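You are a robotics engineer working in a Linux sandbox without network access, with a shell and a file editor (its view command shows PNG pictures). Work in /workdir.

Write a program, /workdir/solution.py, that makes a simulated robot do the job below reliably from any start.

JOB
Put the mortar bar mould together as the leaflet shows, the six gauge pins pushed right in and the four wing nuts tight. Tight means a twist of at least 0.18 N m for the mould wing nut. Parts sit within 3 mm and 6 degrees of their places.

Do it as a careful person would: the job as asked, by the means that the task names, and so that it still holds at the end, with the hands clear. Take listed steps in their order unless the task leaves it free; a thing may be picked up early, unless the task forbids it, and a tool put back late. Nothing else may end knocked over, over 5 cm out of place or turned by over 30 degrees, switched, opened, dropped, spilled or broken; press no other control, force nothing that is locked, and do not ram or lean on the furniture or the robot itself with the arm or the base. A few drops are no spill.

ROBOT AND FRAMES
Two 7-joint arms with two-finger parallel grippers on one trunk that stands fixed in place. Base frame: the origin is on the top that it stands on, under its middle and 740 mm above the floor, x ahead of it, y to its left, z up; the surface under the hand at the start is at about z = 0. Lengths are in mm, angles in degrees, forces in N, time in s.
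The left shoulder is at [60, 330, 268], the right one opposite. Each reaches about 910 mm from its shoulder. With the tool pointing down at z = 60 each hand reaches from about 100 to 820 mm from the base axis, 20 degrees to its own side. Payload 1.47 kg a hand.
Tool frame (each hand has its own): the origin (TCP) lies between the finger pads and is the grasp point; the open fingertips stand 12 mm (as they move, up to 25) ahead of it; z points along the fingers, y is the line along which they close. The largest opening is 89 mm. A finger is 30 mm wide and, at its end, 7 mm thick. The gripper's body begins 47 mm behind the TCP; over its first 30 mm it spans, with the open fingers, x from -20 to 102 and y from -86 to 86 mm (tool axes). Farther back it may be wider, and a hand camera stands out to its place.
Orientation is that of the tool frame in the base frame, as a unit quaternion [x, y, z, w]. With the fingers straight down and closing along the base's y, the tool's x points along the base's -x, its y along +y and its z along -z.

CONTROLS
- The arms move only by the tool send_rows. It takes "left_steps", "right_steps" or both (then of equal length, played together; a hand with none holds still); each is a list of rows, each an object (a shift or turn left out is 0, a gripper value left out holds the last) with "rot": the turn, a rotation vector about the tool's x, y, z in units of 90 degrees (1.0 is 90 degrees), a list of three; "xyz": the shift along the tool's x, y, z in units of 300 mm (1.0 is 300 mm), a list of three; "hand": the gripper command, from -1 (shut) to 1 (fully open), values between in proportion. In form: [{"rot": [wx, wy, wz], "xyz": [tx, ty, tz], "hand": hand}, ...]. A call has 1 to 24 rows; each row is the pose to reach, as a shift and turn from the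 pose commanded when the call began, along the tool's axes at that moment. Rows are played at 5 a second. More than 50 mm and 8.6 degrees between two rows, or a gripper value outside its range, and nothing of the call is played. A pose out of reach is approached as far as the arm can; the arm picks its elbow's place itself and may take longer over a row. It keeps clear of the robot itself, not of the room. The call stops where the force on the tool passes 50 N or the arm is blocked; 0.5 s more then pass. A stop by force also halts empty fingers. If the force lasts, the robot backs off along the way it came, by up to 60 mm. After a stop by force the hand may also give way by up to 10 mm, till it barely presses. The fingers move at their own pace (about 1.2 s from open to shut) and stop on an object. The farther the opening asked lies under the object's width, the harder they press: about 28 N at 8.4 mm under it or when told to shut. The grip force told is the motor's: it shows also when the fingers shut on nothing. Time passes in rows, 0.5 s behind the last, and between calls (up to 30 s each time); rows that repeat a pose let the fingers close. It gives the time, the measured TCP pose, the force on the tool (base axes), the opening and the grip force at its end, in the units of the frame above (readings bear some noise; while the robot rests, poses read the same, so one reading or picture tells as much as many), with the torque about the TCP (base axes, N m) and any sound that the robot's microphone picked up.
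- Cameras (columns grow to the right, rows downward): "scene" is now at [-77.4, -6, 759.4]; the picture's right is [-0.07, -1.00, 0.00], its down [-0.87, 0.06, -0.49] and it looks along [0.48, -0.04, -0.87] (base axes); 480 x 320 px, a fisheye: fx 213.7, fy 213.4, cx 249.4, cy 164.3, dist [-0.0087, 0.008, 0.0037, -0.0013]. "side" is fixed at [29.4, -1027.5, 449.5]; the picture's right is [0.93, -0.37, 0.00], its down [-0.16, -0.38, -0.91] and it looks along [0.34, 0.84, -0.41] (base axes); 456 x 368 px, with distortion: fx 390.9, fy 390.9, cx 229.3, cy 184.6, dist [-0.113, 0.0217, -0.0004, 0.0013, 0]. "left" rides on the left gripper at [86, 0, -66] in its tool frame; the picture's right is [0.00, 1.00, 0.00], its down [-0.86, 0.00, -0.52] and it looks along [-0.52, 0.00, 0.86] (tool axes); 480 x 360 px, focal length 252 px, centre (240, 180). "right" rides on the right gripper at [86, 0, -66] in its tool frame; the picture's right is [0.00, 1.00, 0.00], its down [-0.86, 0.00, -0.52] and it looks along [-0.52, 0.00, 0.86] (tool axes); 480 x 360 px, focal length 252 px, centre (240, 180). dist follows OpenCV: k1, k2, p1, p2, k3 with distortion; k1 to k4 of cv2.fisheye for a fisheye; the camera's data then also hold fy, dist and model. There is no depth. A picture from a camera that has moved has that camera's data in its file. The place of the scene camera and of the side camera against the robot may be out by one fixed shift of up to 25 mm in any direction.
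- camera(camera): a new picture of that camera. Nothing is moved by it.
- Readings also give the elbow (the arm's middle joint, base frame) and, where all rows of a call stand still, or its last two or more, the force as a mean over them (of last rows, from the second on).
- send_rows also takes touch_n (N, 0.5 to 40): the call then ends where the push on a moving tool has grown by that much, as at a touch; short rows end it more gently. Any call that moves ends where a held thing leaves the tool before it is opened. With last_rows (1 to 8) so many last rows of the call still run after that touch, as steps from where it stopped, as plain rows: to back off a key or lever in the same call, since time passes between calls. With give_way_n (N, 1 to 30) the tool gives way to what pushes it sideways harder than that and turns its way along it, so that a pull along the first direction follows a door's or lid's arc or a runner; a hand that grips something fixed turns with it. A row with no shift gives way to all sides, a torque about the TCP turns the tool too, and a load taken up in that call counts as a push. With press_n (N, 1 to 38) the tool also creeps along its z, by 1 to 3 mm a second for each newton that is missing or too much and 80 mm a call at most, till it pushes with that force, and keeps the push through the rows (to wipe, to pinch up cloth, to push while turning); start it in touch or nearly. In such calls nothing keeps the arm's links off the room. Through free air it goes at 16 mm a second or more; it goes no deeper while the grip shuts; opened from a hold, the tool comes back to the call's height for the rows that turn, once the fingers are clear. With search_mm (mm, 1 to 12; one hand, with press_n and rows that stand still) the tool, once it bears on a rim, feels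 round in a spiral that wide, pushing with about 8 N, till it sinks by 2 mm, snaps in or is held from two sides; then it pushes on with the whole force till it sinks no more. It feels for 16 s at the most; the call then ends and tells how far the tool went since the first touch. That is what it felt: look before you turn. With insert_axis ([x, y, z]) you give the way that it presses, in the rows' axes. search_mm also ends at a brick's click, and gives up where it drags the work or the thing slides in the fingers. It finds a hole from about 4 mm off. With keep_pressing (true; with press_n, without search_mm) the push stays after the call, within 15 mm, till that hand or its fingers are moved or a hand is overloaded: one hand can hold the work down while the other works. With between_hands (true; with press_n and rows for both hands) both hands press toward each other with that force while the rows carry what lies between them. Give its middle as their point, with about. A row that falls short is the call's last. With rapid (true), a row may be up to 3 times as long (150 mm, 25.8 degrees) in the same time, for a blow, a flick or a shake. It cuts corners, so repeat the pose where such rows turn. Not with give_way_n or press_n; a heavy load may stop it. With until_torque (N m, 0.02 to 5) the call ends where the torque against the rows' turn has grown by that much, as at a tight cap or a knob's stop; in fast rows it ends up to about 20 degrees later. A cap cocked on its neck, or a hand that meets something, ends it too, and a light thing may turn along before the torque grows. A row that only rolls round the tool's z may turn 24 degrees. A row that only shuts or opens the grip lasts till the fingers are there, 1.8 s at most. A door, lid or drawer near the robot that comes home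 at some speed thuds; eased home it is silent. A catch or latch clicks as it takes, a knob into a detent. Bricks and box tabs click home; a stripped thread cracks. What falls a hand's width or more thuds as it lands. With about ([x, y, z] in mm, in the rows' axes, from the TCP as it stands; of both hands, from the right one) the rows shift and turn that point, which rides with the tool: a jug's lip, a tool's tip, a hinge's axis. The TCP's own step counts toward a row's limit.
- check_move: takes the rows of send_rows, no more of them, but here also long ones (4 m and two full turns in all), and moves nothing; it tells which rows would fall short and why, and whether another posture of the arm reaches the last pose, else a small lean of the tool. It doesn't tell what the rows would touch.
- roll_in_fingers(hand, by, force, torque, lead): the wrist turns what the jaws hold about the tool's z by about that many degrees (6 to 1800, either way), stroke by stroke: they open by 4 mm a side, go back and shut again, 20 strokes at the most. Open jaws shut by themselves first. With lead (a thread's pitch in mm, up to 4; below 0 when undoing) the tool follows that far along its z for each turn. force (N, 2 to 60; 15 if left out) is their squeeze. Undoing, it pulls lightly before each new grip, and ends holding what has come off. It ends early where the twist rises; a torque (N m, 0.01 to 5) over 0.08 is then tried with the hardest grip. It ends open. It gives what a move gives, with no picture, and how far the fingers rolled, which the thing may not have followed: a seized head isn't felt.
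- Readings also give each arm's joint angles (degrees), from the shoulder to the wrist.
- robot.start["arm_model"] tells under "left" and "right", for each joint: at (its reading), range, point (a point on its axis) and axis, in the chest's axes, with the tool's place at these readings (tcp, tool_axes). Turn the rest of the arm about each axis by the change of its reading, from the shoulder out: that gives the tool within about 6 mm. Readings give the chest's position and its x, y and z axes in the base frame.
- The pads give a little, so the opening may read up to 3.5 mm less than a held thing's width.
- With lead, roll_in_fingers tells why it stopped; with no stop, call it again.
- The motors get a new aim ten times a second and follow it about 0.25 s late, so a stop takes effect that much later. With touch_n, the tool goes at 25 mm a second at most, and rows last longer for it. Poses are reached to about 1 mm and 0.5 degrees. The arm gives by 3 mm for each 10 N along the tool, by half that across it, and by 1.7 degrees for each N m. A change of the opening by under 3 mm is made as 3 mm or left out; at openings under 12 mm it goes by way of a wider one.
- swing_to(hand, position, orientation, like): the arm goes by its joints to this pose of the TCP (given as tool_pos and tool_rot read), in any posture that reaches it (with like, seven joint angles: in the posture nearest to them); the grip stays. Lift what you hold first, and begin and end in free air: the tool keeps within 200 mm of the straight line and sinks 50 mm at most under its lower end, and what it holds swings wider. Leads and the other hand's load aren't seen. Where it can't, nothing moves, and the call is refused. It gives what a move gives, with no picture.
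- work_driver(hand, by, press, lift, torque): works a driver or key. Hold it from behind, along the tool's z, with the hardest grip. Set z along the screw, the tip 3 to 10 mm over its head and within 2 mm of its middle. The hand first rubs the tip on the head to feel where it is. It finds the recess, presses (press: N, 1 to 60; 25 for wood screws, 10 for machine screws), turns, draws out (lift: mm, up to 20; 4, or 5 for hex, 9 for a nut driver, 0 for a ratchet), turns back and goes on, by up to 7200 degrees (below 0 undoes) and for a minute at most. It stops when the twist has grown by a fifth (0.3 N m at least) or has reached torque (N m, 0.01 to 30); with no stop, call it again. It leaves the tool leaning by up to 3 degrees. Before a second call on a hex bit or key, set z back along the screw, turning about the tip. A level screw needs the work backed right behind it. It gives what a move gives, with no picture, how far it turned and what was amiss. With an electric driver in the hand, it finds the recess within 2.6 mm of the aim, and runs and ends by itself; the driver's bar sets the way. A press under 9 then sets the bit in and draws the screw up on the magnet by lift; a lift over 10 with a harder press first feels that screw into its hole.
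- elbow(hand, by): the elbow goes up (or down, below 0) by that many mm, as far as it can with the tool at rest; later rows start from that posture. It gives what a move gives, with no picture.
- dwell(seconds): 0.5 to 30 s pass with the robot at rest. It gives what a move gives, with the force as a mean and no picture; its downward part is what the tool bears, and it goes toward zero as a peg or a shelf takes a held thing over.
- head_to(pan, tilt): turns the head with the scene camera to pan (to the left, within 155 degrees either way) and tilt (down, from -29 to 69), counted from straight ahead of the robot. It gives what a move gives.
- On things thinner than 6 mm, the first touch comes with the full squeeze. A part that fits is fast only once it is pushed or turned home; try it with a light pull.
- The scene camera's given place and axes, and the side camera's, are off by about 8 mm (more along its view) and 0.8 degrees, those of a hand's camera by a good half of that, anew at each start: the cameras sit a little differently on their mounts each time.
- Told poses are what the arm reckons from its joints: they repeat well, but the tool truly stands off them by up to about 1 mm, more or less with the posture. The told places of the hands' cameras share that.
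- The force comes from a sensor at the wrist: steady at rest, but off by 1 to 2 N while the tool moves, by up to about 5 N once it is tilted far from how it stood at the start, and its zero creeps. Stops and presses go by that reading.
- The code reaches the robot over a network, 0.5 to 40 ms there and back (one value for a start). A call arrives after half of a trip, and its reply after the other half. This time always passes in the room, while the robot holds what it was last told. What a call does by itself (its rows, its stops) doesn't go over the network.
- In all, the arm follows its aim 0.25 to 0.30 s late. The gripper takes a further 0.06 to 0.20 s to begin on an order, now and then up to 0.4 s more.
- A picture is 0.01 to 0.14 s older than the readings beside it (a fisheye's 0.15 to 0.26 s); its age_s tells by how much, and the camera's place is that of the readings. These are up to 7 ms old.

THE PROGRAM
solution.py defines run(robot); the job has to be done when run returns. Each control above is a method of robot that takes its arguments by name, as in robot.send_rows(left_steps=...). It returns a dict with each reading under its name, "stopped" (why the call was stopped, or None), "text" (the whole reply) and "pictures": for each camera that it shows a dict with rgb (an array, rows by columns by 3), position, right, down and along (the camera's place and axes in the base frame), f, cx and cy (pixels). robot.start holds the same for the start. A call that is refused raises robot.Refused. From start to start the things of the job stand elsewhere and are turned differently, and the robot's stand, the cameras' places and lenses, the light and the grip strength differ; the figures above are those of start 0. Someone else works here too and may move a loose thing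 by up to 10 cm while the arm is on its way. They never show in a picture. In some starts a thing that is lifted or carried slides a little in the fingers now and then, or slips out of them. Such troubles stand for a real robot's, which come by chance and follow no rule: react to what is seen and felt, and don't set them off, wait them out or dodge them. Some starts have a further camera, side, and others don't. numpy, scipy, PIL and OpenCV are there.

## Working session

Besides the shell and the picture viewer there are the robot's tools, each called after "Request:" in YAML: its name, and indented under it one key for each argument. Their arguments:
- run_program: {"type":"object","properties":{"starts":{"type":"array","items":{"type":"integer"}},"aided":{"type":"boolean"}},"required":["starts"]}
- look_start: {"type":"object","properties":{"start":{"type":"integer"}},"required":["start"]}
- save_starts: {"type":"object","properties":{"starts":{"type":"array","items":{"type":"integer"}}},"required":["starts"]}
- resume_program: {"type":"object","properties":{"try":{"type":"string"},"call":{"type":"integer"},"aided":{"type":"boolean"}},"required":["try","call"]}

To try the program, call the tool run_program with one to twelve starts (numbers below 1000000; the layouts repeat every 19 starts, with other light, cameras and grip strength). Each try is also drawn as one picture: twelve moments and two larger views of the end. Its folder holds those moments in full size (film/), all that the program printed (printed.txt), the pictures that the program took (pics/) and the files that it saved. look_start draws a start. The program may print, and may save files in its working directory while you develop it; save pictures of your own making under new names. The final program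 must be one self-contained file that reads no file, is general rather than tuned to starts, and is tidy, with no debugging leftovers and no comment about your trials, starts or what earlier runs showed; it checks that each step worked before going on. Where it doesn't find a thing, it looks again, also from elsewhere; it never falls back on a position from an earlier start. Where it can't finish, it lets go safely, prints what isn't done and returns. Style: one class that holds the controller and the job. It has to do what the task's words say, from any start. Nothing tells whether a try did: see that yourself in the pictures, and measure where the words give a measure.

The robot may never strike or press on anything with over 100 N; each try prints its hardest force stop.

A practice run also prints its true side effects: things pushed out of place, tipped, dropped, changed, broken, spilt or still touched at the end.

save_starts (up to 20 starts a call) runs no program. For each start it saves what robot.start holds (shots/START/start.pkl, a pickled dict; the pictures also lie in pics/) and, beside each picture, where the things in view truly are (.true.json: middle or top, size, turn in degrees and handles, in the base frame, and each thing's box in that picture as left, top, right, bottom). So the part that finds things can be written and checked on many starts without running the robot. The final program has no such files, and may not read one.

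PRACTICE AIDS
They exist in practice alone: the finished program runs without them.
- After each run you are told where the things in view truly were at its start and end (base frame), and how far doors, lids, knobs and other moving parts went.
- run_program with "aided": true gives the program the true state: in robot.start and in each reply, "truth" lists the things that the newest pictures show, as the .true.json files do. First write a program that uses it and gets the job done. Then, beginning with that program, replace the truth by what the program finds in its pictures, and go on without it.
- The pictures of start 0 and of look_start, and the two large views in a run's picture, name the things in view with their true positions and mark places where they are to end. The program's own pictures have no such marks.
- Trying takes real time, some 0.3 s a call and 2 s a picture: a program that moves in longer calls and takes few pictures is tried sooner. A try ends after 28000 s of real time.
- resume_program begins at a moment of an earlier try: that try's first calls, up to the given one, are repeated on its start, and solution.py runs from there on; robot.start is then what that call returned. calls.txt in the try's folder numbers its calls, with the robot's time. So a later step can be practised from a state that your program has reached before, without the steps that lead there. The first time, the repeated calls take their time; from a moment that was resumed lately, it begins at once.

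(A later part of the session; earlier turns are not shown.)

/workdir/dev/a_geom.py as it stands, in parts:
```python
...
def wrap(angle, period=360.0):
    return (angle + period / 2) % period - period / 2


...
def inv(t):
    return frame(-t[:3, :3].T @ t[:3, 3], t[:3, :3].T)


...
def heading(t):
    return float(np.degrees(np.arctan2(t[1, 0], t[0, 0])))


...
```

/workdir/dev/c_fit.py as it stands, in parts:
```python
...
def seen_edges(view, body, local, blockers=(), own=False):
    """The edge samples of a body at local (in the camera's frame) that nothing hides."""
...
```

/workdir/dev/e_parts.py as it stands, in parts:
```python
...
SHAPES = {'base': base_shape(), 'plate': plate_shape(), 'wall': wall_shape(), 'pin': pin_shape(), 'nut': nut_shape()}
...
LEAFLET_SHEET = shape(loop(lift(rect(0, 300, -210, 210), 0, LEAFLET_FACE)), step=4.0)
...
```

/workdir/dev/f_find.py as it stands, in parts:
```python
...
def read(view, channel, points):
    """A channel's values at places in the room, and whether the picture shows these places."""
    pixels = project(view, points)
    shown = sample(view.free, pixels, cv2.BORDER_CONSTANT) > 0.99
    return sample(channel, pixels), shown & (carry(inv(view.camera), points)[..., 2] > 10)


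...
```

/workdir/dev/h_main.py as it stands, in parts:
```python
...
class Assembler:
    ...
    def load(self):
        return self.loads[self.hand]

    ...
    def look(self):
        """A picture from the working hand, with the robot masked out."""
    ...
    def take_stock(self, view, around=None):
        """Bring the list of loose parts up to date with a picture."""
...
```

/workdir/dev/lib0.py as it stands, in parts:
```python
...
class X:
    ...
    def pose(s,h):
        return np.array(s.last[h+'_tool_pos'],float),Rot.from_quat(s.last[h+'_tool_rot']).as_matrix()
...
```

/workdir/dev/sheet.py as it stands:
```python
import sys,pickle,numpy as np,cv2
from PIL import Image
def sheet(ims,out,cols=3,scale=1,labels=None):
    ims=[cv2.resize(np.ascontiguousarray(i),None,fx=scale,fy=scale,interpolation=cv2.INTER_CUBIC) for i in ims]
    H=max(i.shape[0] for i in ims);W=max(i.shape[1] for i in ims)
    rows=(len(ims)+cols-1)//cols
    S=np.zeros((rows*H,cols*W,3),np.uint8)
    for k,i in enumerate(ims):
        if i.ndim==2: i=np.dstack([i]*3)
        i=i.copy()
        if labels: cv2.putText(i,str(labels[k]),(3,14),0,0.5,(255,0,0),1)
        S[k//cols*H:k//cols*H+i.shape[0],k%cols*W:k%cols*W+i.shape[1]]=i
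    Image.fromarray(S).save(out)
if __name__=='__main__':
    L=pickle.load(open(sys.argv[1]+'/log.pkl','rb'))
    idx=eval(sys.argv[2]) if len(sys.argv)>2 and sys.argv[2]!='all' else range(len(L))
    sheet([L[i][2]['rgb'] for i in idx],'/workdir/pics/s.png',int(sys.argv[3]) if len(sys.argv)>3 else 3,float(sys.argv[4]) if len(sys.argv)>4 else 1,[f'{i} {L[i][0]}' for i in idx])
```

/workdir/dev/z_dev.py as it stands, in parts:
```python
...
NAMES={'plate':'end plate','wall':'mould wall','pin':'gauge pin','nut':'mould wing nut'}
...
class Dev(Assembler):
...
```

Request:
run_program:
  starts: [0,5,11]
  aided: true

```text
start 0: the program ran to its end; ended at 71 s after 49 calls; force stops 0; side effects: none; picture: runs/009_start0/film.png
truly, at the start (base frame, mm): mould base middle [313.0, -81.0, 33.0], turned 82.0 degrees; end plate middle [260.0, 227.0, 20.0], turned -12.0 degrees; gauge pin middle [326.0, 273.0, 7.0], turned -171.0 degrees; gauge pin middle [471.0, 72.0, 7.0], turned -44.0 degrees; gauge pin middle [408.0, 101.0, 7.0], turned -147.0 degrees; mould wall middle [123.0, 64.0, 20.0], turned 114.0 degrees; mould wall middle [579.0, 220.0, 20.0], turned 80.0 degrees; end plate middle [135.0, -508.0, 20.0], turned 166.0 degrees; gauge pin middle [295.0, -392.0, 7.0], turned 110.0 degrees; gauge pin middle [484.0, -285.0, 7.0], turned -114.0 degrees; gauge pin middle [476.0, -349.0, 7.0], turned 177.0 degrees; mould wall middle [325.0, -512.0, 20.0], turned 71.0 degrees; mould wall middle [258.0, -277.0, 20.0], turned -16.0 degrees; mould wing nut middle [478.0, -64.0, 6.0], turned -139.0 degrees; mould wing nut middle [421.0, 162.0, 11.0], turned -93.0 degrees; mould wing nut middle [489.0, -218.0, 6.0], turned 91.0 degrees
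truly, at the end (base frame, mm): mould base middle [313.0, -81.0, 33.0], turned 82.0 degrees; end plate middle [260.0, 227.0, 20.0], turned -12.0 degrees; gauge pin middle [326.0, 273.0, 7.0], turned -171.0 degrees; gauge pin middle [471.0, 72.0, 7.0], turned -44.0 degrees; gauge pin middle [408.0, 101.0, 7.0], turned -147.0 degrees; mould wall middle [123.0, 64.0, 20.0], turned 114.0 degrees; mould wall middle [579.0, 220.0, 20.0], turned 80.0 degrees; end plate middle [135.0, -508.0, 20.0], turned 166.0 degrees; gauge pin middle [295.0, -392.0, 7.0], turned 110.0 degrees; gauge pin middle [484.0, -285.0, 7.0], turned -114.0 degrees; gauge pin middle [476.0, -349.0, 7.0], turned 177.0 degrees; mould wall middle [325.0, -512.0, 20.0], turned 71.0 degrees; mould wall middle [258.0, -277.0, 20.0], turned -16.0 degrees; mould wing nut middle [478.0, -64.0, 6.0], turned -139.0 degrees; mould wing nut middle [489.0, -218.0, 6.0], turned 91.0 degrees; mould wing nut middle [532.0, -156.0, 6.0], turned 75.0 degrees
[8 t=9.3 real=12] bearings [303.6  -70.64] [559.37 -81.88] 1.4999999999999998
[19 t=25.6 real=29] cal right [-1.37 -2.7  -4.5 ] [-0.25 -0.04  0.22] [ 0.05 -0.77  0.27 -0.42 -0.02  0.01] 0.94 [312.45 -82.04  -1.89] 81.98779265234612 (array([313., -81.,  33.]), 82.0, 0)
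[32 t=45.5 real=49] cal left [ 8.44 -5.69  1.78] [-0.09  0.06  0.01] [-0.08 -0.28  0.11 -0.15  0.04 -0.01] 0.94 [312.43 -80.63  -0.65] 82.07515892820382 (array([313., -81.,  33.]), 82.0, 0)
[35 t=48.6 real=53] leaflet 0.76 [-1.18  0.04  0.01 -1.24] 0.99 [578.59 -95.45  -1.24] 0.008844320840279288
[49 t=70.7 real=81] missing {'plate': 0, 'wall': 0, 'pin': 0, 'nut': 0} 15

start 5: the program crashed; ended at 72 s after 51 calls; force stops 0; side effects: none; picture: runs/009_start5/film.png
truly, at the start (base frame, mm): mould base middle [287.0, 239.0, 33.0], turned -161.0 degrees; end plate middle [572.0, 330.0, 20.0], turned 38.0 degrees; gauge pin middle [642.0, 391.0, 7.0], turned -132.0 degrees; gauge pin middle [719.0, 341.0, 7.0], turned 148.0 degrees; gauge pin middle [649.0, 214.0, 7.0], turned -150.0 degrees; mould wall middle [378.0, 489.0, 20.0], turned 140.0 degrees; mould wall middle [522.0, 547.0, 20.0], turned -120.0 degrees; end plate middle [401.0, 101.0, 20.0], turned -54.0 degrees; gauge pin middle [183.0, 19.0, 7.0], turned 65.0 degrees; gauge pin middle [213.0, -57.0, 7.0], turned 39.0 degrees; mould wall middle [120.0, 136.0, 20.0], turned 121.0 degrees; mould wall middle [75.0, -167.0, 20.0], turned 164.0 degrees; mould wing nut middle [455.0, 71.0, 6.0], turned 54.0 degrees; mould wing nut middle [517.0, 205.0, 6.0], turned -70.0 degrees; mould wing nut middle [281.0, -23.0, 6.0], turned 131.0 degrees; mould wing nut middle [264.0, -72.0, 6.0], turned 178.0 degrees
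truly, at the end (base frame, mm): mould base middle [287.0, 239.0, 33.0], turned -161.0 degrees; end plate middle [572.0, 330.0, 20.0], turned 38.0 degrees; gauge pin middle [642.0, 391.0, 7.0], turned -132.0 degrees; gauge pin middle [719.0, 341.0, 7.0], turned 148.0 degrees; gauge pin middle [649.0, 214.0, 7.0], turned -150.0 degrees; mould wall middle [378.0, 489.0, 20.0], turned 140.0 degrees; mould wall middle [522.0, 547.0, 20.0], turned -120.0 degrees; end plate middle [401.0, 101.0, 20.0], turned -54.0 degrees; gauge pin middle [183.0, 19.0, 7.0], turned 65.0 degrees; gauge pin middle [213.0, -57.0, 7.0], turned 39.0 degrees; gauge pin middle [309.0, -181.0, 7.0], turned 81.0 degrees; mould wall middle [120.0, 136.0, 20.0], turned 121.0 degrees; mould wall middle [75.0, -167.0, 20.0], turned 164.0 degrees; mould wing nut middle [455.0, 71.0, 6.0], turned 54.0 degrees; mould wing nut middle [517.0, 205.0, 6.0], turned -70.0 degrees; mould wing nut middle [281.0, -23.0, 6.0], turned 131.0 degrees
[8 t=9.0 real=12] bearings [295.79 243.18] [507.94  31.07] -44.0
[20 t=24.2 real=29] cal right [-0.32 -3.9  -9.85] [ 0.47  0.11 -0.24] [-0.24  0.71 -0.3   0.39  0.09 -0.05] 0.96 [287.54 238.76  -0.21] 19.012492757765784 (array([287., 239.,  33.]), -161.0, 0)
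[33 t=43.4 real=49] cal left [ 2.64  3.47 -5.43] [-0.09  0.08 -0.24] [-0.03 -0.18  0.08 -0.09  0.01 -0.02] 0.97 [286.81 239.19  -0.41] 18.99570962547294 (array([287., 239.,  33.]), -161.0, 0)
[36 t=47.1 real=54] leaflet 0.76 [-1.61  0.43 -0.03  1.1 ] 0.78 [479.99  16.99   1.1 ] -45.03407707389128
Traceback (most recent call last):
  File "solution.py", line 1341, in run
    j.search(lambda: all(j.missing(k)<=0 for k in COUNT)); j.say('missing',{k:j.missing(k) for k in COUNT},spy.n)
    ~~~~~~~~^^^^^^^^^^^^^^^^^^^^^^^^^^^^^^^^^^^^^^^^^^^^^
  File "solution.py", line 1287, in search
    self.travel(best.joints, best.pose)
    ~~~~~~~~~~~^^^^^^^^^^^^^^^^^^^^^^^^
  File "solution.py", line 1067, in travel
    pending = self.route(joints)
  File "solution.py", line 1062, in route
    raise Mishap('no free way for the arm')
<run_path>.Mishap: no free way for the arm

start 11: the program ran to its end; ended at 76 s after 54 calls; force stops 0; side effects: none; picture: runs/009_start11/film.png
truly, at the start (base frame, mm): mould base middle [373.0, -220.0, 33.0], turned -55.0 degrees; end plate middle [289.0, -13.0, 20.0], turned -45.0 degrees; gauge pin middle [109.0, -25.0, 7.0], turned 169.0 degrees; gauge pin middle [157.0, 48.0, 7.0], turned -55.0 degrees; mould wall middle [207.0, 61.0, 20.0], turned 141.0 degrees; mould wall middle [305.0, -61.0, 20.0], turned 51.0 degrees; end plate middle [534.0, -288.0, 20.0], turned 143.0 degrees; gauge pin middle [543.0, -437.0, 7.0], turned 78.0 degrees; gauge pin middle [607.0, -364.0, 7.0], turned -94.0 degrees; gauge pin middle [696.0, -270.0, 7.0], turned 161.0 degrees; mould wall middle [444.0, -537.0, 20.0], turned -152.0 degrees; mould wall middle [631.0, -437.0, 20.0], turned -148.0 degrees; mould wing nut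 middle [458.0, -11.0, 6.0], turned -99.0 degrees; mould wing nut middle [354.0, 213.0, 6.0], turned -136.0 degrees; mould wing nut middle [545.0, -112.0, 11.0], turned -70.0 degrees; mould wing nut middle [671.0, -205.0, 6.0], turned 18.0 degrees
truly, at the end (base frame, mm): mould base middle [373.0, -220.0, 33.0], turned -55.0 degrees; end plate middle [289.0, -13.0, 20.0], turned -45.0 degrees; gauge pin middle [109.0, -25.0, 7.0], turned 169.0 degrees; gauge pin middle [157.0, 48.0, 7.0], turned -55.0 degrees; gauge pin middle [280.0, 86.0, 7.0], turned -120.0 degrees; mould wall middle [207.0, 61.0, 20.0], turned 141.0 degrees; mould wall middle [305.0, -61.0, 20.0], turned 51.0 degrees; end plate middle [534.0, -288.0, 20.0], turned 143.0 degrees; gauge pin middle [543.0, -437.0, 7.0], turned 78.0 degrees; gauge pin middle [607.0, -364.0, 7.0], turned -94.0 degrees; gauge pin middle [696.0, -270.0, 7.0], turned 161.0 degrees; mould wall middle [444.0, -537.0, 20.0], turned -152.0 degrees; mould wall middle [631.0, -437.0, 20.0], turned -148.0 degrees; mould wing nut middle [458.0, -11.0, 6.0], turned -99.0 degrees; mould wing nut middle [354.0, 213.0, 6.0], turned -136.0 degrees; mould wing nut middle [545.0, -112.0, 11.0], turned -70.0 degrees
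[8 t=8.7 real=11] bearings [ 376.46 -200.08] [543.02  18.16] 47.0
[19 t=25.8 real=28] cal right [-3.06 -2.91  1.36] [-0.25  0.29 -0.19] [-0.28 -0.3   0.15 -0.16  0.14 -0.01] 0.94 [ 371.96 -219.34   -1.1 ] 124.3403228182592 (array([ 373., -220.,   33.]), -55.0, 0)
[32 t=43.5 real=46] cal left [-3.3   0.87  1.26] [-0.05 -0.13  0.31] [ 0.21 -0.05 -0.01 -0.03 -0.1   0.01] 0.94 [ 371.85 -219.54   -0.44] 124.50540530761965 (array([ 373., -220.,   33.]), -55.0, 0)
[35 t=47.6 real=51] leaflet 0.72 [-1.37 -0.92 -0.16 -1.08] 0.96 [533.96  -2.93  -1.08] 45.343868439030594
[54 t=76.1 real=87] missing {'plate': 0, 'wall': 0, 'pin': 0, 'nut': 0} 16
```

```bash
cd /workdir/dev; cat > dbg.py <<'E'
import pickle,sys,glob,os,time,json
sys.path.insert(0,'/workdir/dev')
from sheet import sheet
for f in sorted(glob.glob('/workdir/dev/[a-i]_*.py'))+['/workdir/dev/z_dev.py']: exec(compile(open(f).read(),f,'exec'))
np.set_printoptions(precision=2,suppress=True,linewidth=200)
S=lambda s:pickle.load(open(f'/workdir/shots/{s}/start.pkl','rb'))
def draw(items,scale=2,colour=(255,0,0),ims=None):
    ims={} if ims is None else ims
    for view,body,local,bl,own in items:
        if id(view) not in ims: ims[id(view)]=cv2.resize(view.rgb,None,fx=scale,fy=scale,interpolation=cv2.INTER_CUBIC)
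        im=ims[id(view)]; e=seen_edges(view,body,local,bl,own)
        for p in (e.pixels+.5)*scale-.5: cv2.circle(im,(int(round(p[0])),int(round(p[1]))),0 if scale<3 else 1,colour,-1)
    return list(ims.values())
def restore(path):
    d=pickle.load(open(path,'rb')); j=Dev.__new__(Dev); vars(j).update(d['state']); j.dice=np.random.default_rng(0)
    j.robot=Bag(truth=d['truth'],camera=lambda camera:{'pictures':{camera:d['picture']}},calls=0,T=0,f=open('/dev/null','w'))
    v=None
    if d['camera']!='scene': v=j.look(); v.rgb=d['picture']['rgb']
    return j,v,d
def shots(run,word=''):
    out=[]
    for p in sorted(glob.glob(f'/workdir/runs/{run}/v*.pkl')):
        if word in ' '.join(pickle.load(open(p,'rb'))['where']): out.append(p)
    return out
def layout(s):
    "all true things of a layout"
    T={}
    for f in glob.glob(f'/workdir/shots/{s%19}/pics/*.true.json'):
        for t in json.load(open(f))['things']: T[tuple(t['centre'])]=t
    return list(T.values())
E
tail -8 ../runs/009_start5/trace.txt | cut -c1-200
cat > t2.py <<'E'
from dbg import *
ims=[]
for run in sys.argv[1:]:
  for p in shots(run,'search'):
    j,v,d=restore(p); t=time.time(); F=j.take_stock(v); t=time.time()-t
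    T=layout(int(run.split('start')[1]))+d['truth']
    out=[]
    for f in F:
        c=[x for x in T if x['name']==NAMES[f.kind]]; x=min(c,key=lambda x:np.linalg.norm(x['centre']-f.spot)); e=np.linalg.norm(x['centre']-f.spot)
        ye=wrap(heading(f.pose)-x['yaw']-90*(f.kind=='plate'),360 if f.kind=='pin' or x['tilt']>45 else 180)
        bad=e>4 or abs(ye)>8 or (f.kind=='nut' and (abs(f.pose[2,2])<.5)!=(x['tilt']>45))
        out.append(f"{'!!' if bad else ''}{f.kind}({e:.0f},{ye:.0f} m{f.merit:.2f} t{f.trust:.2f})")
    print(p[-18:],f'{t:.1f}s',*out)
    v.rgb=(v.rgb*(0.6+0.4*v.open[...,None])).astype(np.uint8)
    ims+=draw([(v,SHAPES[f.kind],inv(v.camera)@f.pose,[],False) for f in F]+[(v,LEAFLET_SHEET,inv(v.camera)@j.leaflet,[],False)],1)
sheet(ims[:12],'/workdir/pics/s.png',4,1)
E
python3 t2.py 009_start0 009_start5 009_start11
```

```text
44 swing_to left 0 {} t 62.5 [608.9, 193.6, 251.7] F [0.1, 0.2, 0.0] T [-0.03, -0.01, 0.02] w 88.0 0.1 q [19, 31, 0, 70, -12, 93, 140]  
45 camera left v013 ['_run_code', 'run', 'search']
46 swing_to left 0 {} t 65.4 [372.0, 1.2, 291.9] F [-0.3, 0.1, -0.1] T [-0.01, -0.05, 0.0] w 88.0 0.1 q [49, 0, 5, 106, -15, 81, 118]  
47 swing_to left 0 {} t 67.0 [128.1, 13.8, 251.2] F [0.0, 0.1, 0.2] T [-0.02, 0.01, 0.0] w 88.0 0.1 q [86, -31, 3, 143, -18, 68, 95]  
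48 camera left v014 ['_run_code', 'run', 'search']
49 swing_to left 0 {} t 69.2 [473.2, 70.8, 282.7] F [-0.5, 0.2, 0.0] T [-0.04, -0.08, -0.03] w 88.0 0.1 q [38, -3, 0, 114, -17, 64, 75]  
50 swing_to left 0 {} t 71.7 [677.5, 508.9, 250.7] F [-0.2, -0.1, -0.9] T [0.06, -0.05, 0.01] w 88.0 0.0 q [-11, 24, -1, 86, -15, 59, 54]  
51 camera left v015 ['_run_code', 'run', 'search']
09_start0/v010.pkl 0.8s plate(1,-0 m0.94 t0.88) pin(2,-3 m0.85 t0.78) nut(2,0 m0.72 t0.69) pin(3,-4 m0.89 t0.85) pin(2,1 m0.90 t0.83) nut(2,-2 m0.89 t0.77) !!nut(77,-16 m0.87 t0.69) !!nut(4,1 m0.82 t0.63) !!pin(5,0 m0.77 t0.57)
09_start0/v011.pkl 0.6s wall(2,-0 m0.90 t0.84) pin(2,1 m0.89 t0.83) pin(1,3 m0.92 t0.86) pin(3,-4 m0.77 t0.71) nut(2,-1 m0.91 t0.81) !!nut(74,-16 m0.90 t0.76) nut(2,2 m0.78 t0.00)
09_start0/v012.pkl 0.3s wall(2,0 m0.86 t0.84)
09_start0/v013.pkl 0.6s wall(1,1 m0.50 t0.47) nut(1,-0 m0.75 t0.00) pin(1,-2 m0.44 t0.40)
09_start0/v014.pkl 0.4s wall(1,-1 m0.78 t0.72) pin(2,2 m0.91 t0.88) pin(3,-6 m0.75 t0.70) nut(2,-0 m0.87 t0.78)
09_start0/v015.pkl 0.4s plate(1,0 m0.89 t0.83) wall(2,-0 m0.72 t0.68) pin(1,-4 m0.88 t0.84)
09_start5/v010.pkl 0.6s plate(1,-0 m0.99 t0.93) wall(1,0 m0.87 t0.77) wall(1,-0 m0.79 t0.68) nut(2,-1 m0.88 t0.81) pin(3,-3 m0.85 t0.74) pin(2,1 m0.74 t0.62) pin(2,-2 m0.79 t0.69)
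09_start5/v011.pkl 0.5s wall(1,0 m0.87 t0.79) pin(2,-0 m0.94 t0.80) pin(1,1 m0.93 t0.86) nut(2,-1 m0.93 t0.84) pin(1,-3 m0.95 t0.89) nut(1,2 m0.87 t0.79) !!nut(11,72 m0.66 t0.00)
09_start5/v012.pkl 0.3s wall(1,1 m0.74 t0.68)
09_start5/v013.pkl 0.5s !!wall(291,-85 m0.58 t0.51) pin(1,-2 m0.89 t0.80) nut(1,-0 m0.83 t0.77) pin(2,1 m0.86 t0.77) pin(1,3 m0.86 t0.79) nut(0,-1 m0.90 t0.77)
09_start5/v014.pkl 0.5s wall(2,0 m0.75 t0.69) pin(1,-4 m0.91 t0.78) nut(2,2 m0.82 t0.75) nut(1,2 m0.91 t0.84) pin(1,-3 m0.91 t0.85) pin(1,-1 m0.98 t0.93)
09_start5/v015.pkl 0.4s plate(1,-0 m0.95 t0.80) pin(1,-1 m0.80 t0.70) pin(2,4 m0.89 t0.70)
9_start11/v010.pkl 0.8s plate(2,-1 m0.90 t0.87) wall(3,-0 m0.88 t0.78) wall(3,-0 m0.50 t0.45) pin(3,-2 m0.76 t0.66) nut(2,-0 m0.82 t0.71) pin(2,1 m0.82 t0.75) nut(2,-1 m0.85 t0.75) pin(2,-3 m0.80 t0.73) !!nut(4,-18 m0.71 t0.00)
9_start11/v011.pkl 0.5s plate(1,-0 m0.89 t0.86) wall(2,-0 m0.71 t0.68) wall(2,0 m0.42 t0.40) nut(1,-0 m0.88 t0.76) pin(1,2 m0.83 t0.78) pin(2,-5 m0.74 t0.69)
9_start11/v012.pkl 0.2s wall(2,-0 m0.63 t0.55) pin(1,-2 m0.87 t0.73)
9_start11/v013.pkl 0.7s !!wall(60,-7 m0.46 t0.39) pin(3,3 m0.80 t0.70) nut(1,-1 m0.87 t0.78) nut(1,-1 m0.65 t0.62) nut(0,-2 m0.77 t0.70) !!pin(11,-62 m0.63 t0.00) nut(1,2 m0.83 t0.64)
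9_start11/v014.pkl 0.6s plate(2,-1 m0.84 t0.73) pin(2,3 m0.88 t0.82) nut(1,-3 m0.87 t0.79) pin(2,-4 m0.62 t0.00) nut(3,4 m0.78 t0.00)
9_start11/v015.pkl 0.4s wall(2,-0 m0.68 t0.64) pin(0,3 m0.76 t0.69) pin(0,-3 m0.86 t0.81)
9_start11/v016.pkl 0.4s wall(2,-0 m0.45 t0.42) pin(2,-3 m0.86 t0.83) pin(2,-5 m0.77 t0.73)
```

View /workdir/pics/s.png

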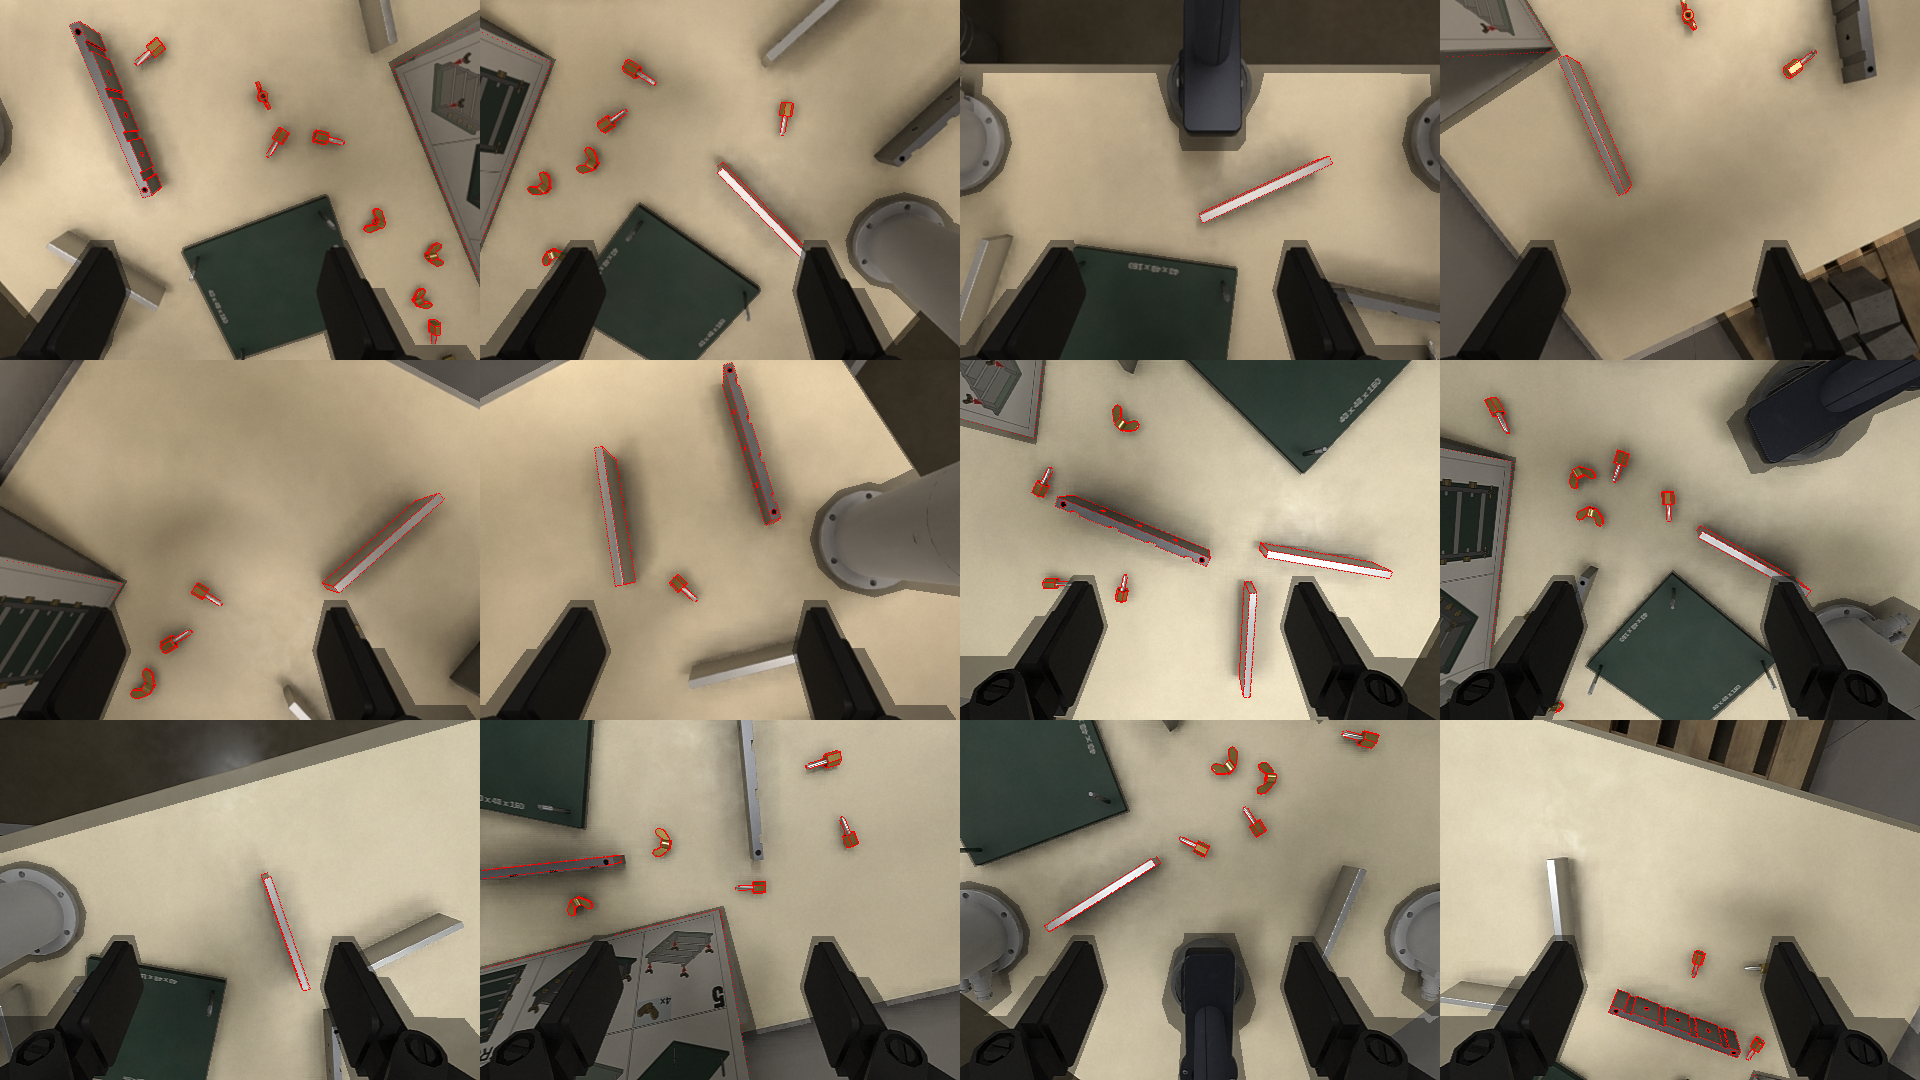

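```bash
cd /workdir/dev; wc -l *.py; cat mk.sh; cat a_geom.py b_shape.py c_fit.py
```

```text
   81 a_geom.py
   77 b_shape.py
   93 c_fit.py
  116 d_arm.py
   30 dbg.py
   26 e1.py
   26 e2.py
    7 e3.py
   14 e4.py
   16 e5.py
   27 e6.py
  190 e_parts.py
  317 f_find.py
  424 h_main.py
   56 lib0.py
   63 lib1.py
   13 m1.py
   35 m10.py
   13 m2.py
   43 m3.py
   29 m4.py
   12 m5.py
    5 m6.py
   19 m7.py
   22 m8.py
   14 m9.py
    7 r1.py
   17 sheet.py
   14 t1.py
   16 t2.py
   36 z_dev.py
 1858 total
#!/bin/bash
cd /workdir/dev; cat a_geom.py b_shape.py c_fit.py d_arm.py e_parts.py f_find.py g_*.py h_main.py i_*.py z_dev.py $1 > ../solution.py 2>/dev/null
python3 -c "import ast;ast.parse(open('/workdir/solution.py').read())"
"""Assemble the mortar bar mould: end plates, walls, gauge pins and wing nuts, in the leaflet's order."""
import itertools
from types import SimpleNamespace as Bag

import cv2
import numpy as np
from scipy import ndimage
from scipy.spatial.transform import Rotation

# ---------------------------------------------------------------- frames (4 x 4, mm and degrees)

UP = np.array([0.0, 0.0, 1.0])


def unit(v):
    v = np.asarray(v, float)
    return v / np.maximum(np.linalg.norm(v, axis=-1, keepdims=True), 1e-9)


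def wrap(angle, period=360.0):
    return (angle + period / 2) % period - period / 2


def frame(origin=(0, 0, 0), axes=None):
    t = np.eye(4)
    t[:3, 3] = origin
    if axes is not None:
        t[:3, :3] = axes
    return t


def shift(x=0.0, y=0.0, z=0.0):
    return frame((x, y, z))


def turn(x=0.0, y=0.0, z=0.0):
    """The frame turned by a rotation vector."""
    return frame(axes=cv2.Rodrigues(np.radians([float(x), float(y), float(z)]))[0])


def nudge(v):
    """A small shift and turn, given as six numbers."""
    return shift(*v[:3]) @ turn(*v[3:])


def flat(x, y, yaw, z=0.0):
    return shift(x, y, z) @ turn(z=yaw)


def inv(t):
    return frame(-t[:3, :3].T @ t[:3, 3], t[:3, :3].T)


def carry(t, points):
    return np.asarray(points, float) @ t[:3, :3].T + t[:3, 3]


def rotvec(t):
    return Rotation.from_matrix(t[:3, :3]).as_rotvec(degrees=True)


def heading(t):
    return float(np.degrees(np.arctan2(t[1, 0], t[0, 0])))


def gap(a, b):
    return float(np.linalg.norm(a[:3, 3] - b[:3, 3]))


def swing_angle(a, b):
    return float(np.linalg.norm(rotvec(inv(a) @ b)))


def blend(a, b, share):
    t = a @ turn(*(share * rotvec(inv(a) @ b)))
    t[:3, 3] = a[:3, 3] + share * (b[:3, 3] - a[:3, 3])
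    return t


DOWN = turn(x=180)

# ---------------------------------------------------------------- shapes: edges to look for, solids that hide them

def shape(lines=(), solids=(), rods=(), step=3.0):
    """lines: straight edges; solids: convex bodies as planes; rods: (end, end, radius) with an outline."""
    points, tangents, owner = [np.zeros((0, 3))], [np.zeros((0, 3))], [np.zeros(0, int)]
    for i, (a, b) in enumerate(lines):
        a, b = np.array(a, float), np.array(b, float)
        n = max(1, int(round(np.linalg.norm(b - a) / step)))
        points.append(a + np.outer((np.arange(n) + 0.5) / n, b - a))
        tangents.append(np.tile(unit(b - a), (n, 1)))
        owner.append(np.full(n, i))
    return Bag(points=np.vstack(points), tangents=np.vstack(tangents), owner=np.concatenate(owner),
               solids=list(solids), rods=list(rods), step=step)


def loop(corners):
    return list(zip(corners, np.roll(corners, -1, axis=0)))


def ngon(radius, n, phase=0.0):
    a = np.radians(phase) + 2 * np.pi * np.arange(n) / n
    return radius * np.column_stack([np.cos(a), np.sin(a)])


def rect(x0, x1, y0, y1):
    return np.array([(x0, y0), (x1, y0), (x1, y1), (x0, y1)], float)


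def lift(outline, z, t=np.eye(4)):
    return carry(t, np.column_stack([outline, np.full(len(outline), z)]))


def prism_lines(outline, z0, z1, t=np.eye(4)):
    low, high = lift(outline, z0, t), lift(outline, z1, t)
    return loop(low) + loop(high) + list(zip(low, high))


def prism_solid(outline, z0, z1, t=np.eye(4)):
    """The planes (inside: n.p + d < 0) of a convex, anticlockwise outline drawn out along z."""
    side = np.roll(outline, -1, axis=0) - outline
    normals = unit(np.column_stack([side[:, 1], -side[:, 0], np.zeros(len(side))]))
    planes = np.column_stack([normals, -np.sum(normals[:, :2] * outline, axis=1)])
    return np.vstack([planes, (0, 0, 1, -z1), (0, 0, -1, z0)]) @ inv(t)


def placed_solids(body, t):
    back = inv(t)
    return [planes @ back for planes in body.solids]


def hidden(points, eye, solids, margin=-0.25):
    """Which points have one of the solids (grown by margin) between them and the eye."""
    result = np.zeros(len(points), bool)
    for planes in solids:
        start = points @ planes[:, :3].T + planes[:, 3] - margin
        rate = (eye - points) @ planes[:, :3].T
        cut = -start / np.where(np.abs(rate) < 1e-9, 1e-9, rate)
        enter = np.where(rate < 0, cut, 0.0).max(axis=1)
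        leave = np.where(rate >= 0, cut, 1.0).min(axis=1)
        result |= np.maximum(enter, 0.0) < np.minimum(leave, 1.0)
    return result


def outline_samples(body, eye):
    """The body's edge points and directions, with the outlines of its rods as seen from eye."""
    points, tangents, owner = [body.points], [body.tangents], [body.owner]
    for i, (a, b, radius) in enumerate(body.rods):
        a, b = np.array(a, float), np.array(b, float)
        n = max(2, int(round(np.linalg.norm(b - a) / body.step)))
        axis = a + np.outer((np.arange(n) + 0.5) / n, b - a)
        side = unit(np.cross(b - a, eye - a)) * radius
        for k, sign in enumerate((1, -1)):
            points.append(axis + sign * side)
            tangents.append(np.tile(unit(b - a), (n, 1)))
            owner.append(np.full(n, 10000 + 2 * i + k))
    return np.vstack(points), np.vstack(tangents), np.concatenate(owner)

# ---------------------------------------------------------------- pictures and fitting shapes to them

def project(view, points, camera=None):
    local = carry(inv(view.camera if camera is None else camera), points)
    depth = np.maximum(local[..., 2:], 1e-3)
    if view.dist is None:
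        return local[..., :2] / depth * view.f + view.centre
    radius = np.maximum(np.linalg.norm(local[..., :2], axis=-1, keepdims=True), 1e-9)
    angle = np.arctan2(radius, local[..., 2:])
    bent = angle * (1 + sum(k * angle ** (2 * i + 2) for i, k in enumerate(view.dist)))
    return local[..., :2] / radius * bent * view.f + view.centre


def on_plane(view, pixels, z):
    """Where the rays of a hand camera's pixels meet a level plane."""
    pixels = np.asarray(pixels, float)
    rays = np.concatenate([(pixels - view.centre) / view.f, np.ones(pixels.shape[:-1] + (1,))], axis=-1)
    rays = rays @ view.camera[:3, :3].T
    return view.camera[:3, 3] + rays * (z - view.camera[2, 3]) / np.minimum(rays[..., 2:], -1e-3)


def sample(image, pixels, border=cv2.BORDER_REPLICATE):
    """Bilinear values of an image at an array of pixel places."""
    places = np.clip(pixels, -999, 9999).astype(np.float32).reshape(-1, 2)
    count = len(places)
    places = np.vstack([places, np.zeros((-count % 256 or 256 * (count == 0), 2), np.float32)])
    values = cv2.remap(image, places.reshape(-1, 256, 2), None, cv2.INTER_LINEAR, borderMode=border)
    return values.reshape((-1,) + image.shape[2:])[:count].reshape(pixels.shape[:-1] + image.shape[2:])


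def seen_edges(view, body, local, blockers=(), own=False):
    """The edge samples of a body at local (in the camera's frame) that nothing hides."""
    eye = inv(local)[:3, 3]
    points, tangents, owner = outline_samples(body, eye)
    keep = ~hidden(points, eye, body.solids) & (carry(local, points)[:, 2] > 15)
    keep &= ~hidden(carry(local, points), np.zeros(3), blockers, margin=0.6)
    pixels = project(view, carry(local, points), np.eye(4))
    along = project(view, carry(local, points + tangents), np.eye(4)) - pixels
    keep &= np.all((pixels > 2) & (pixels < np.array(view.image.shape[1::-1]) - 3), axis=1)
    keep &= np.linalg.norm(along, axis=1) > 0.25 * view.f[0] / np.maximum(carry(local, points)[:, 2], 1)
    if not own:
        keep &= sample(view.free, pixels) > 0.99
    along = unit(along[keep])
    return Bag(points=points[keep], pixels=pixels[keep], along=along, owner=owner[keep],
               across=along[:, ::-1] * (1, -1))


def find_edges(view, edges, reach):
    """For each edge sample: how far across it the picture's edge lies (px), and that edge's contrast."""
    offsets = np.arange(-reach - 1, reach + 1.01, 0.5)
    places = edges.pixels[:, None] + offsets[None, :, None] * edges.across[:, None]
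    profile = sum(sample(view.image, places + k * edges.along[:, None]) for k in (-1, 0, 1)) / 3
    slope = np.linalg.norm(profile[:, 2:] - profile[:, :-2], axis=2) / np.sqrt(3)
    offsets = offsets[1:-1]
    left, middle, right = slope[:, :-2], slope[:, 1:-1], slope[:, 2:]
    merit = np.where((middle >= left) & (middle > right), np.sqrt(middle), 0.0)
    merit *= np.exp(-0.5 * (offsets[1:-1] / (0.7 * reach)) ** 2)
    best = merit.argmax(axis=1)
    rows = np.arange(len(best))
    a, b, c = left[rows, best], middle[rows, best], right[rows, best]
    found = offsets[1:-1][best] + 0.25 * np.clip((a - c) / np.minimum(a - 2 * b + c, -1e-6), -1, 1)
    return found, np.where(merit[rows, best] > 0, b, 0.0)


def fit(layout, spread, reaches=(6, 4, 3, 2, 1.5)):
    """Find the numbers x (near 0, within about spread) that lay shapes onto the edges in pictures.

    layout(x) lists (view, shape, its frame as seen from the camera, solids in the way, is it the hand itself).
    """
    spread = np.asarray(spread, float)
    x = np.zeros(len(spread))
    for reach in reaches:
        items = layout(x)
        moved = [layout(x + 0.02 * step) for step in np.eye(len(x))]
        jacobian, miss, weight = [], [], []
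        for i, (view, body, local, blockers, own) in enumerate(items):
            edges = seen_edges(view, body, local, blockers, own)
            found, contrast = find_edges(view, edges, reach)
            columns = [project(view, carry(m[i][2], edges.points), np.eye(4)) - edges.pixels for m in moved]
            jacobian.append(np.sum(np.array(columns) * edges.across, axis=2).T / 0.02)
            miss.append(found)
            weight.append(np.clip((contrast - 1.5) / 6, 0, 1))
        jacobian, miss, weight = np.vstack(jacobian), np.concatenate(miss), np.concatenate(weight)
        step = np.zeros(len(x))
        for scale in (1.0, 0.6, 0.4, 0.3):
            w = weight / (1 + ((miss - jacobian @ step) / (scale * reach)) ** 2) ** 2
            normal = jacobian.T @ (jacobian * w[:, None]) + np.diag(1 / spread ** 2)
            step = np.linalg.solve(normal, jacobian.T @ (w * miss) - x / spread ** 2)
        x = x + step
    support = weight * (np.abs(miss - jacobian @ step) < 0.9)
    return Bag(x=x, count=len(miss), score=float(support.sum() / max(len(miss), 10)),
               doubt=np.sqrt(np.diag(np.linalg.inv(normal))))
```

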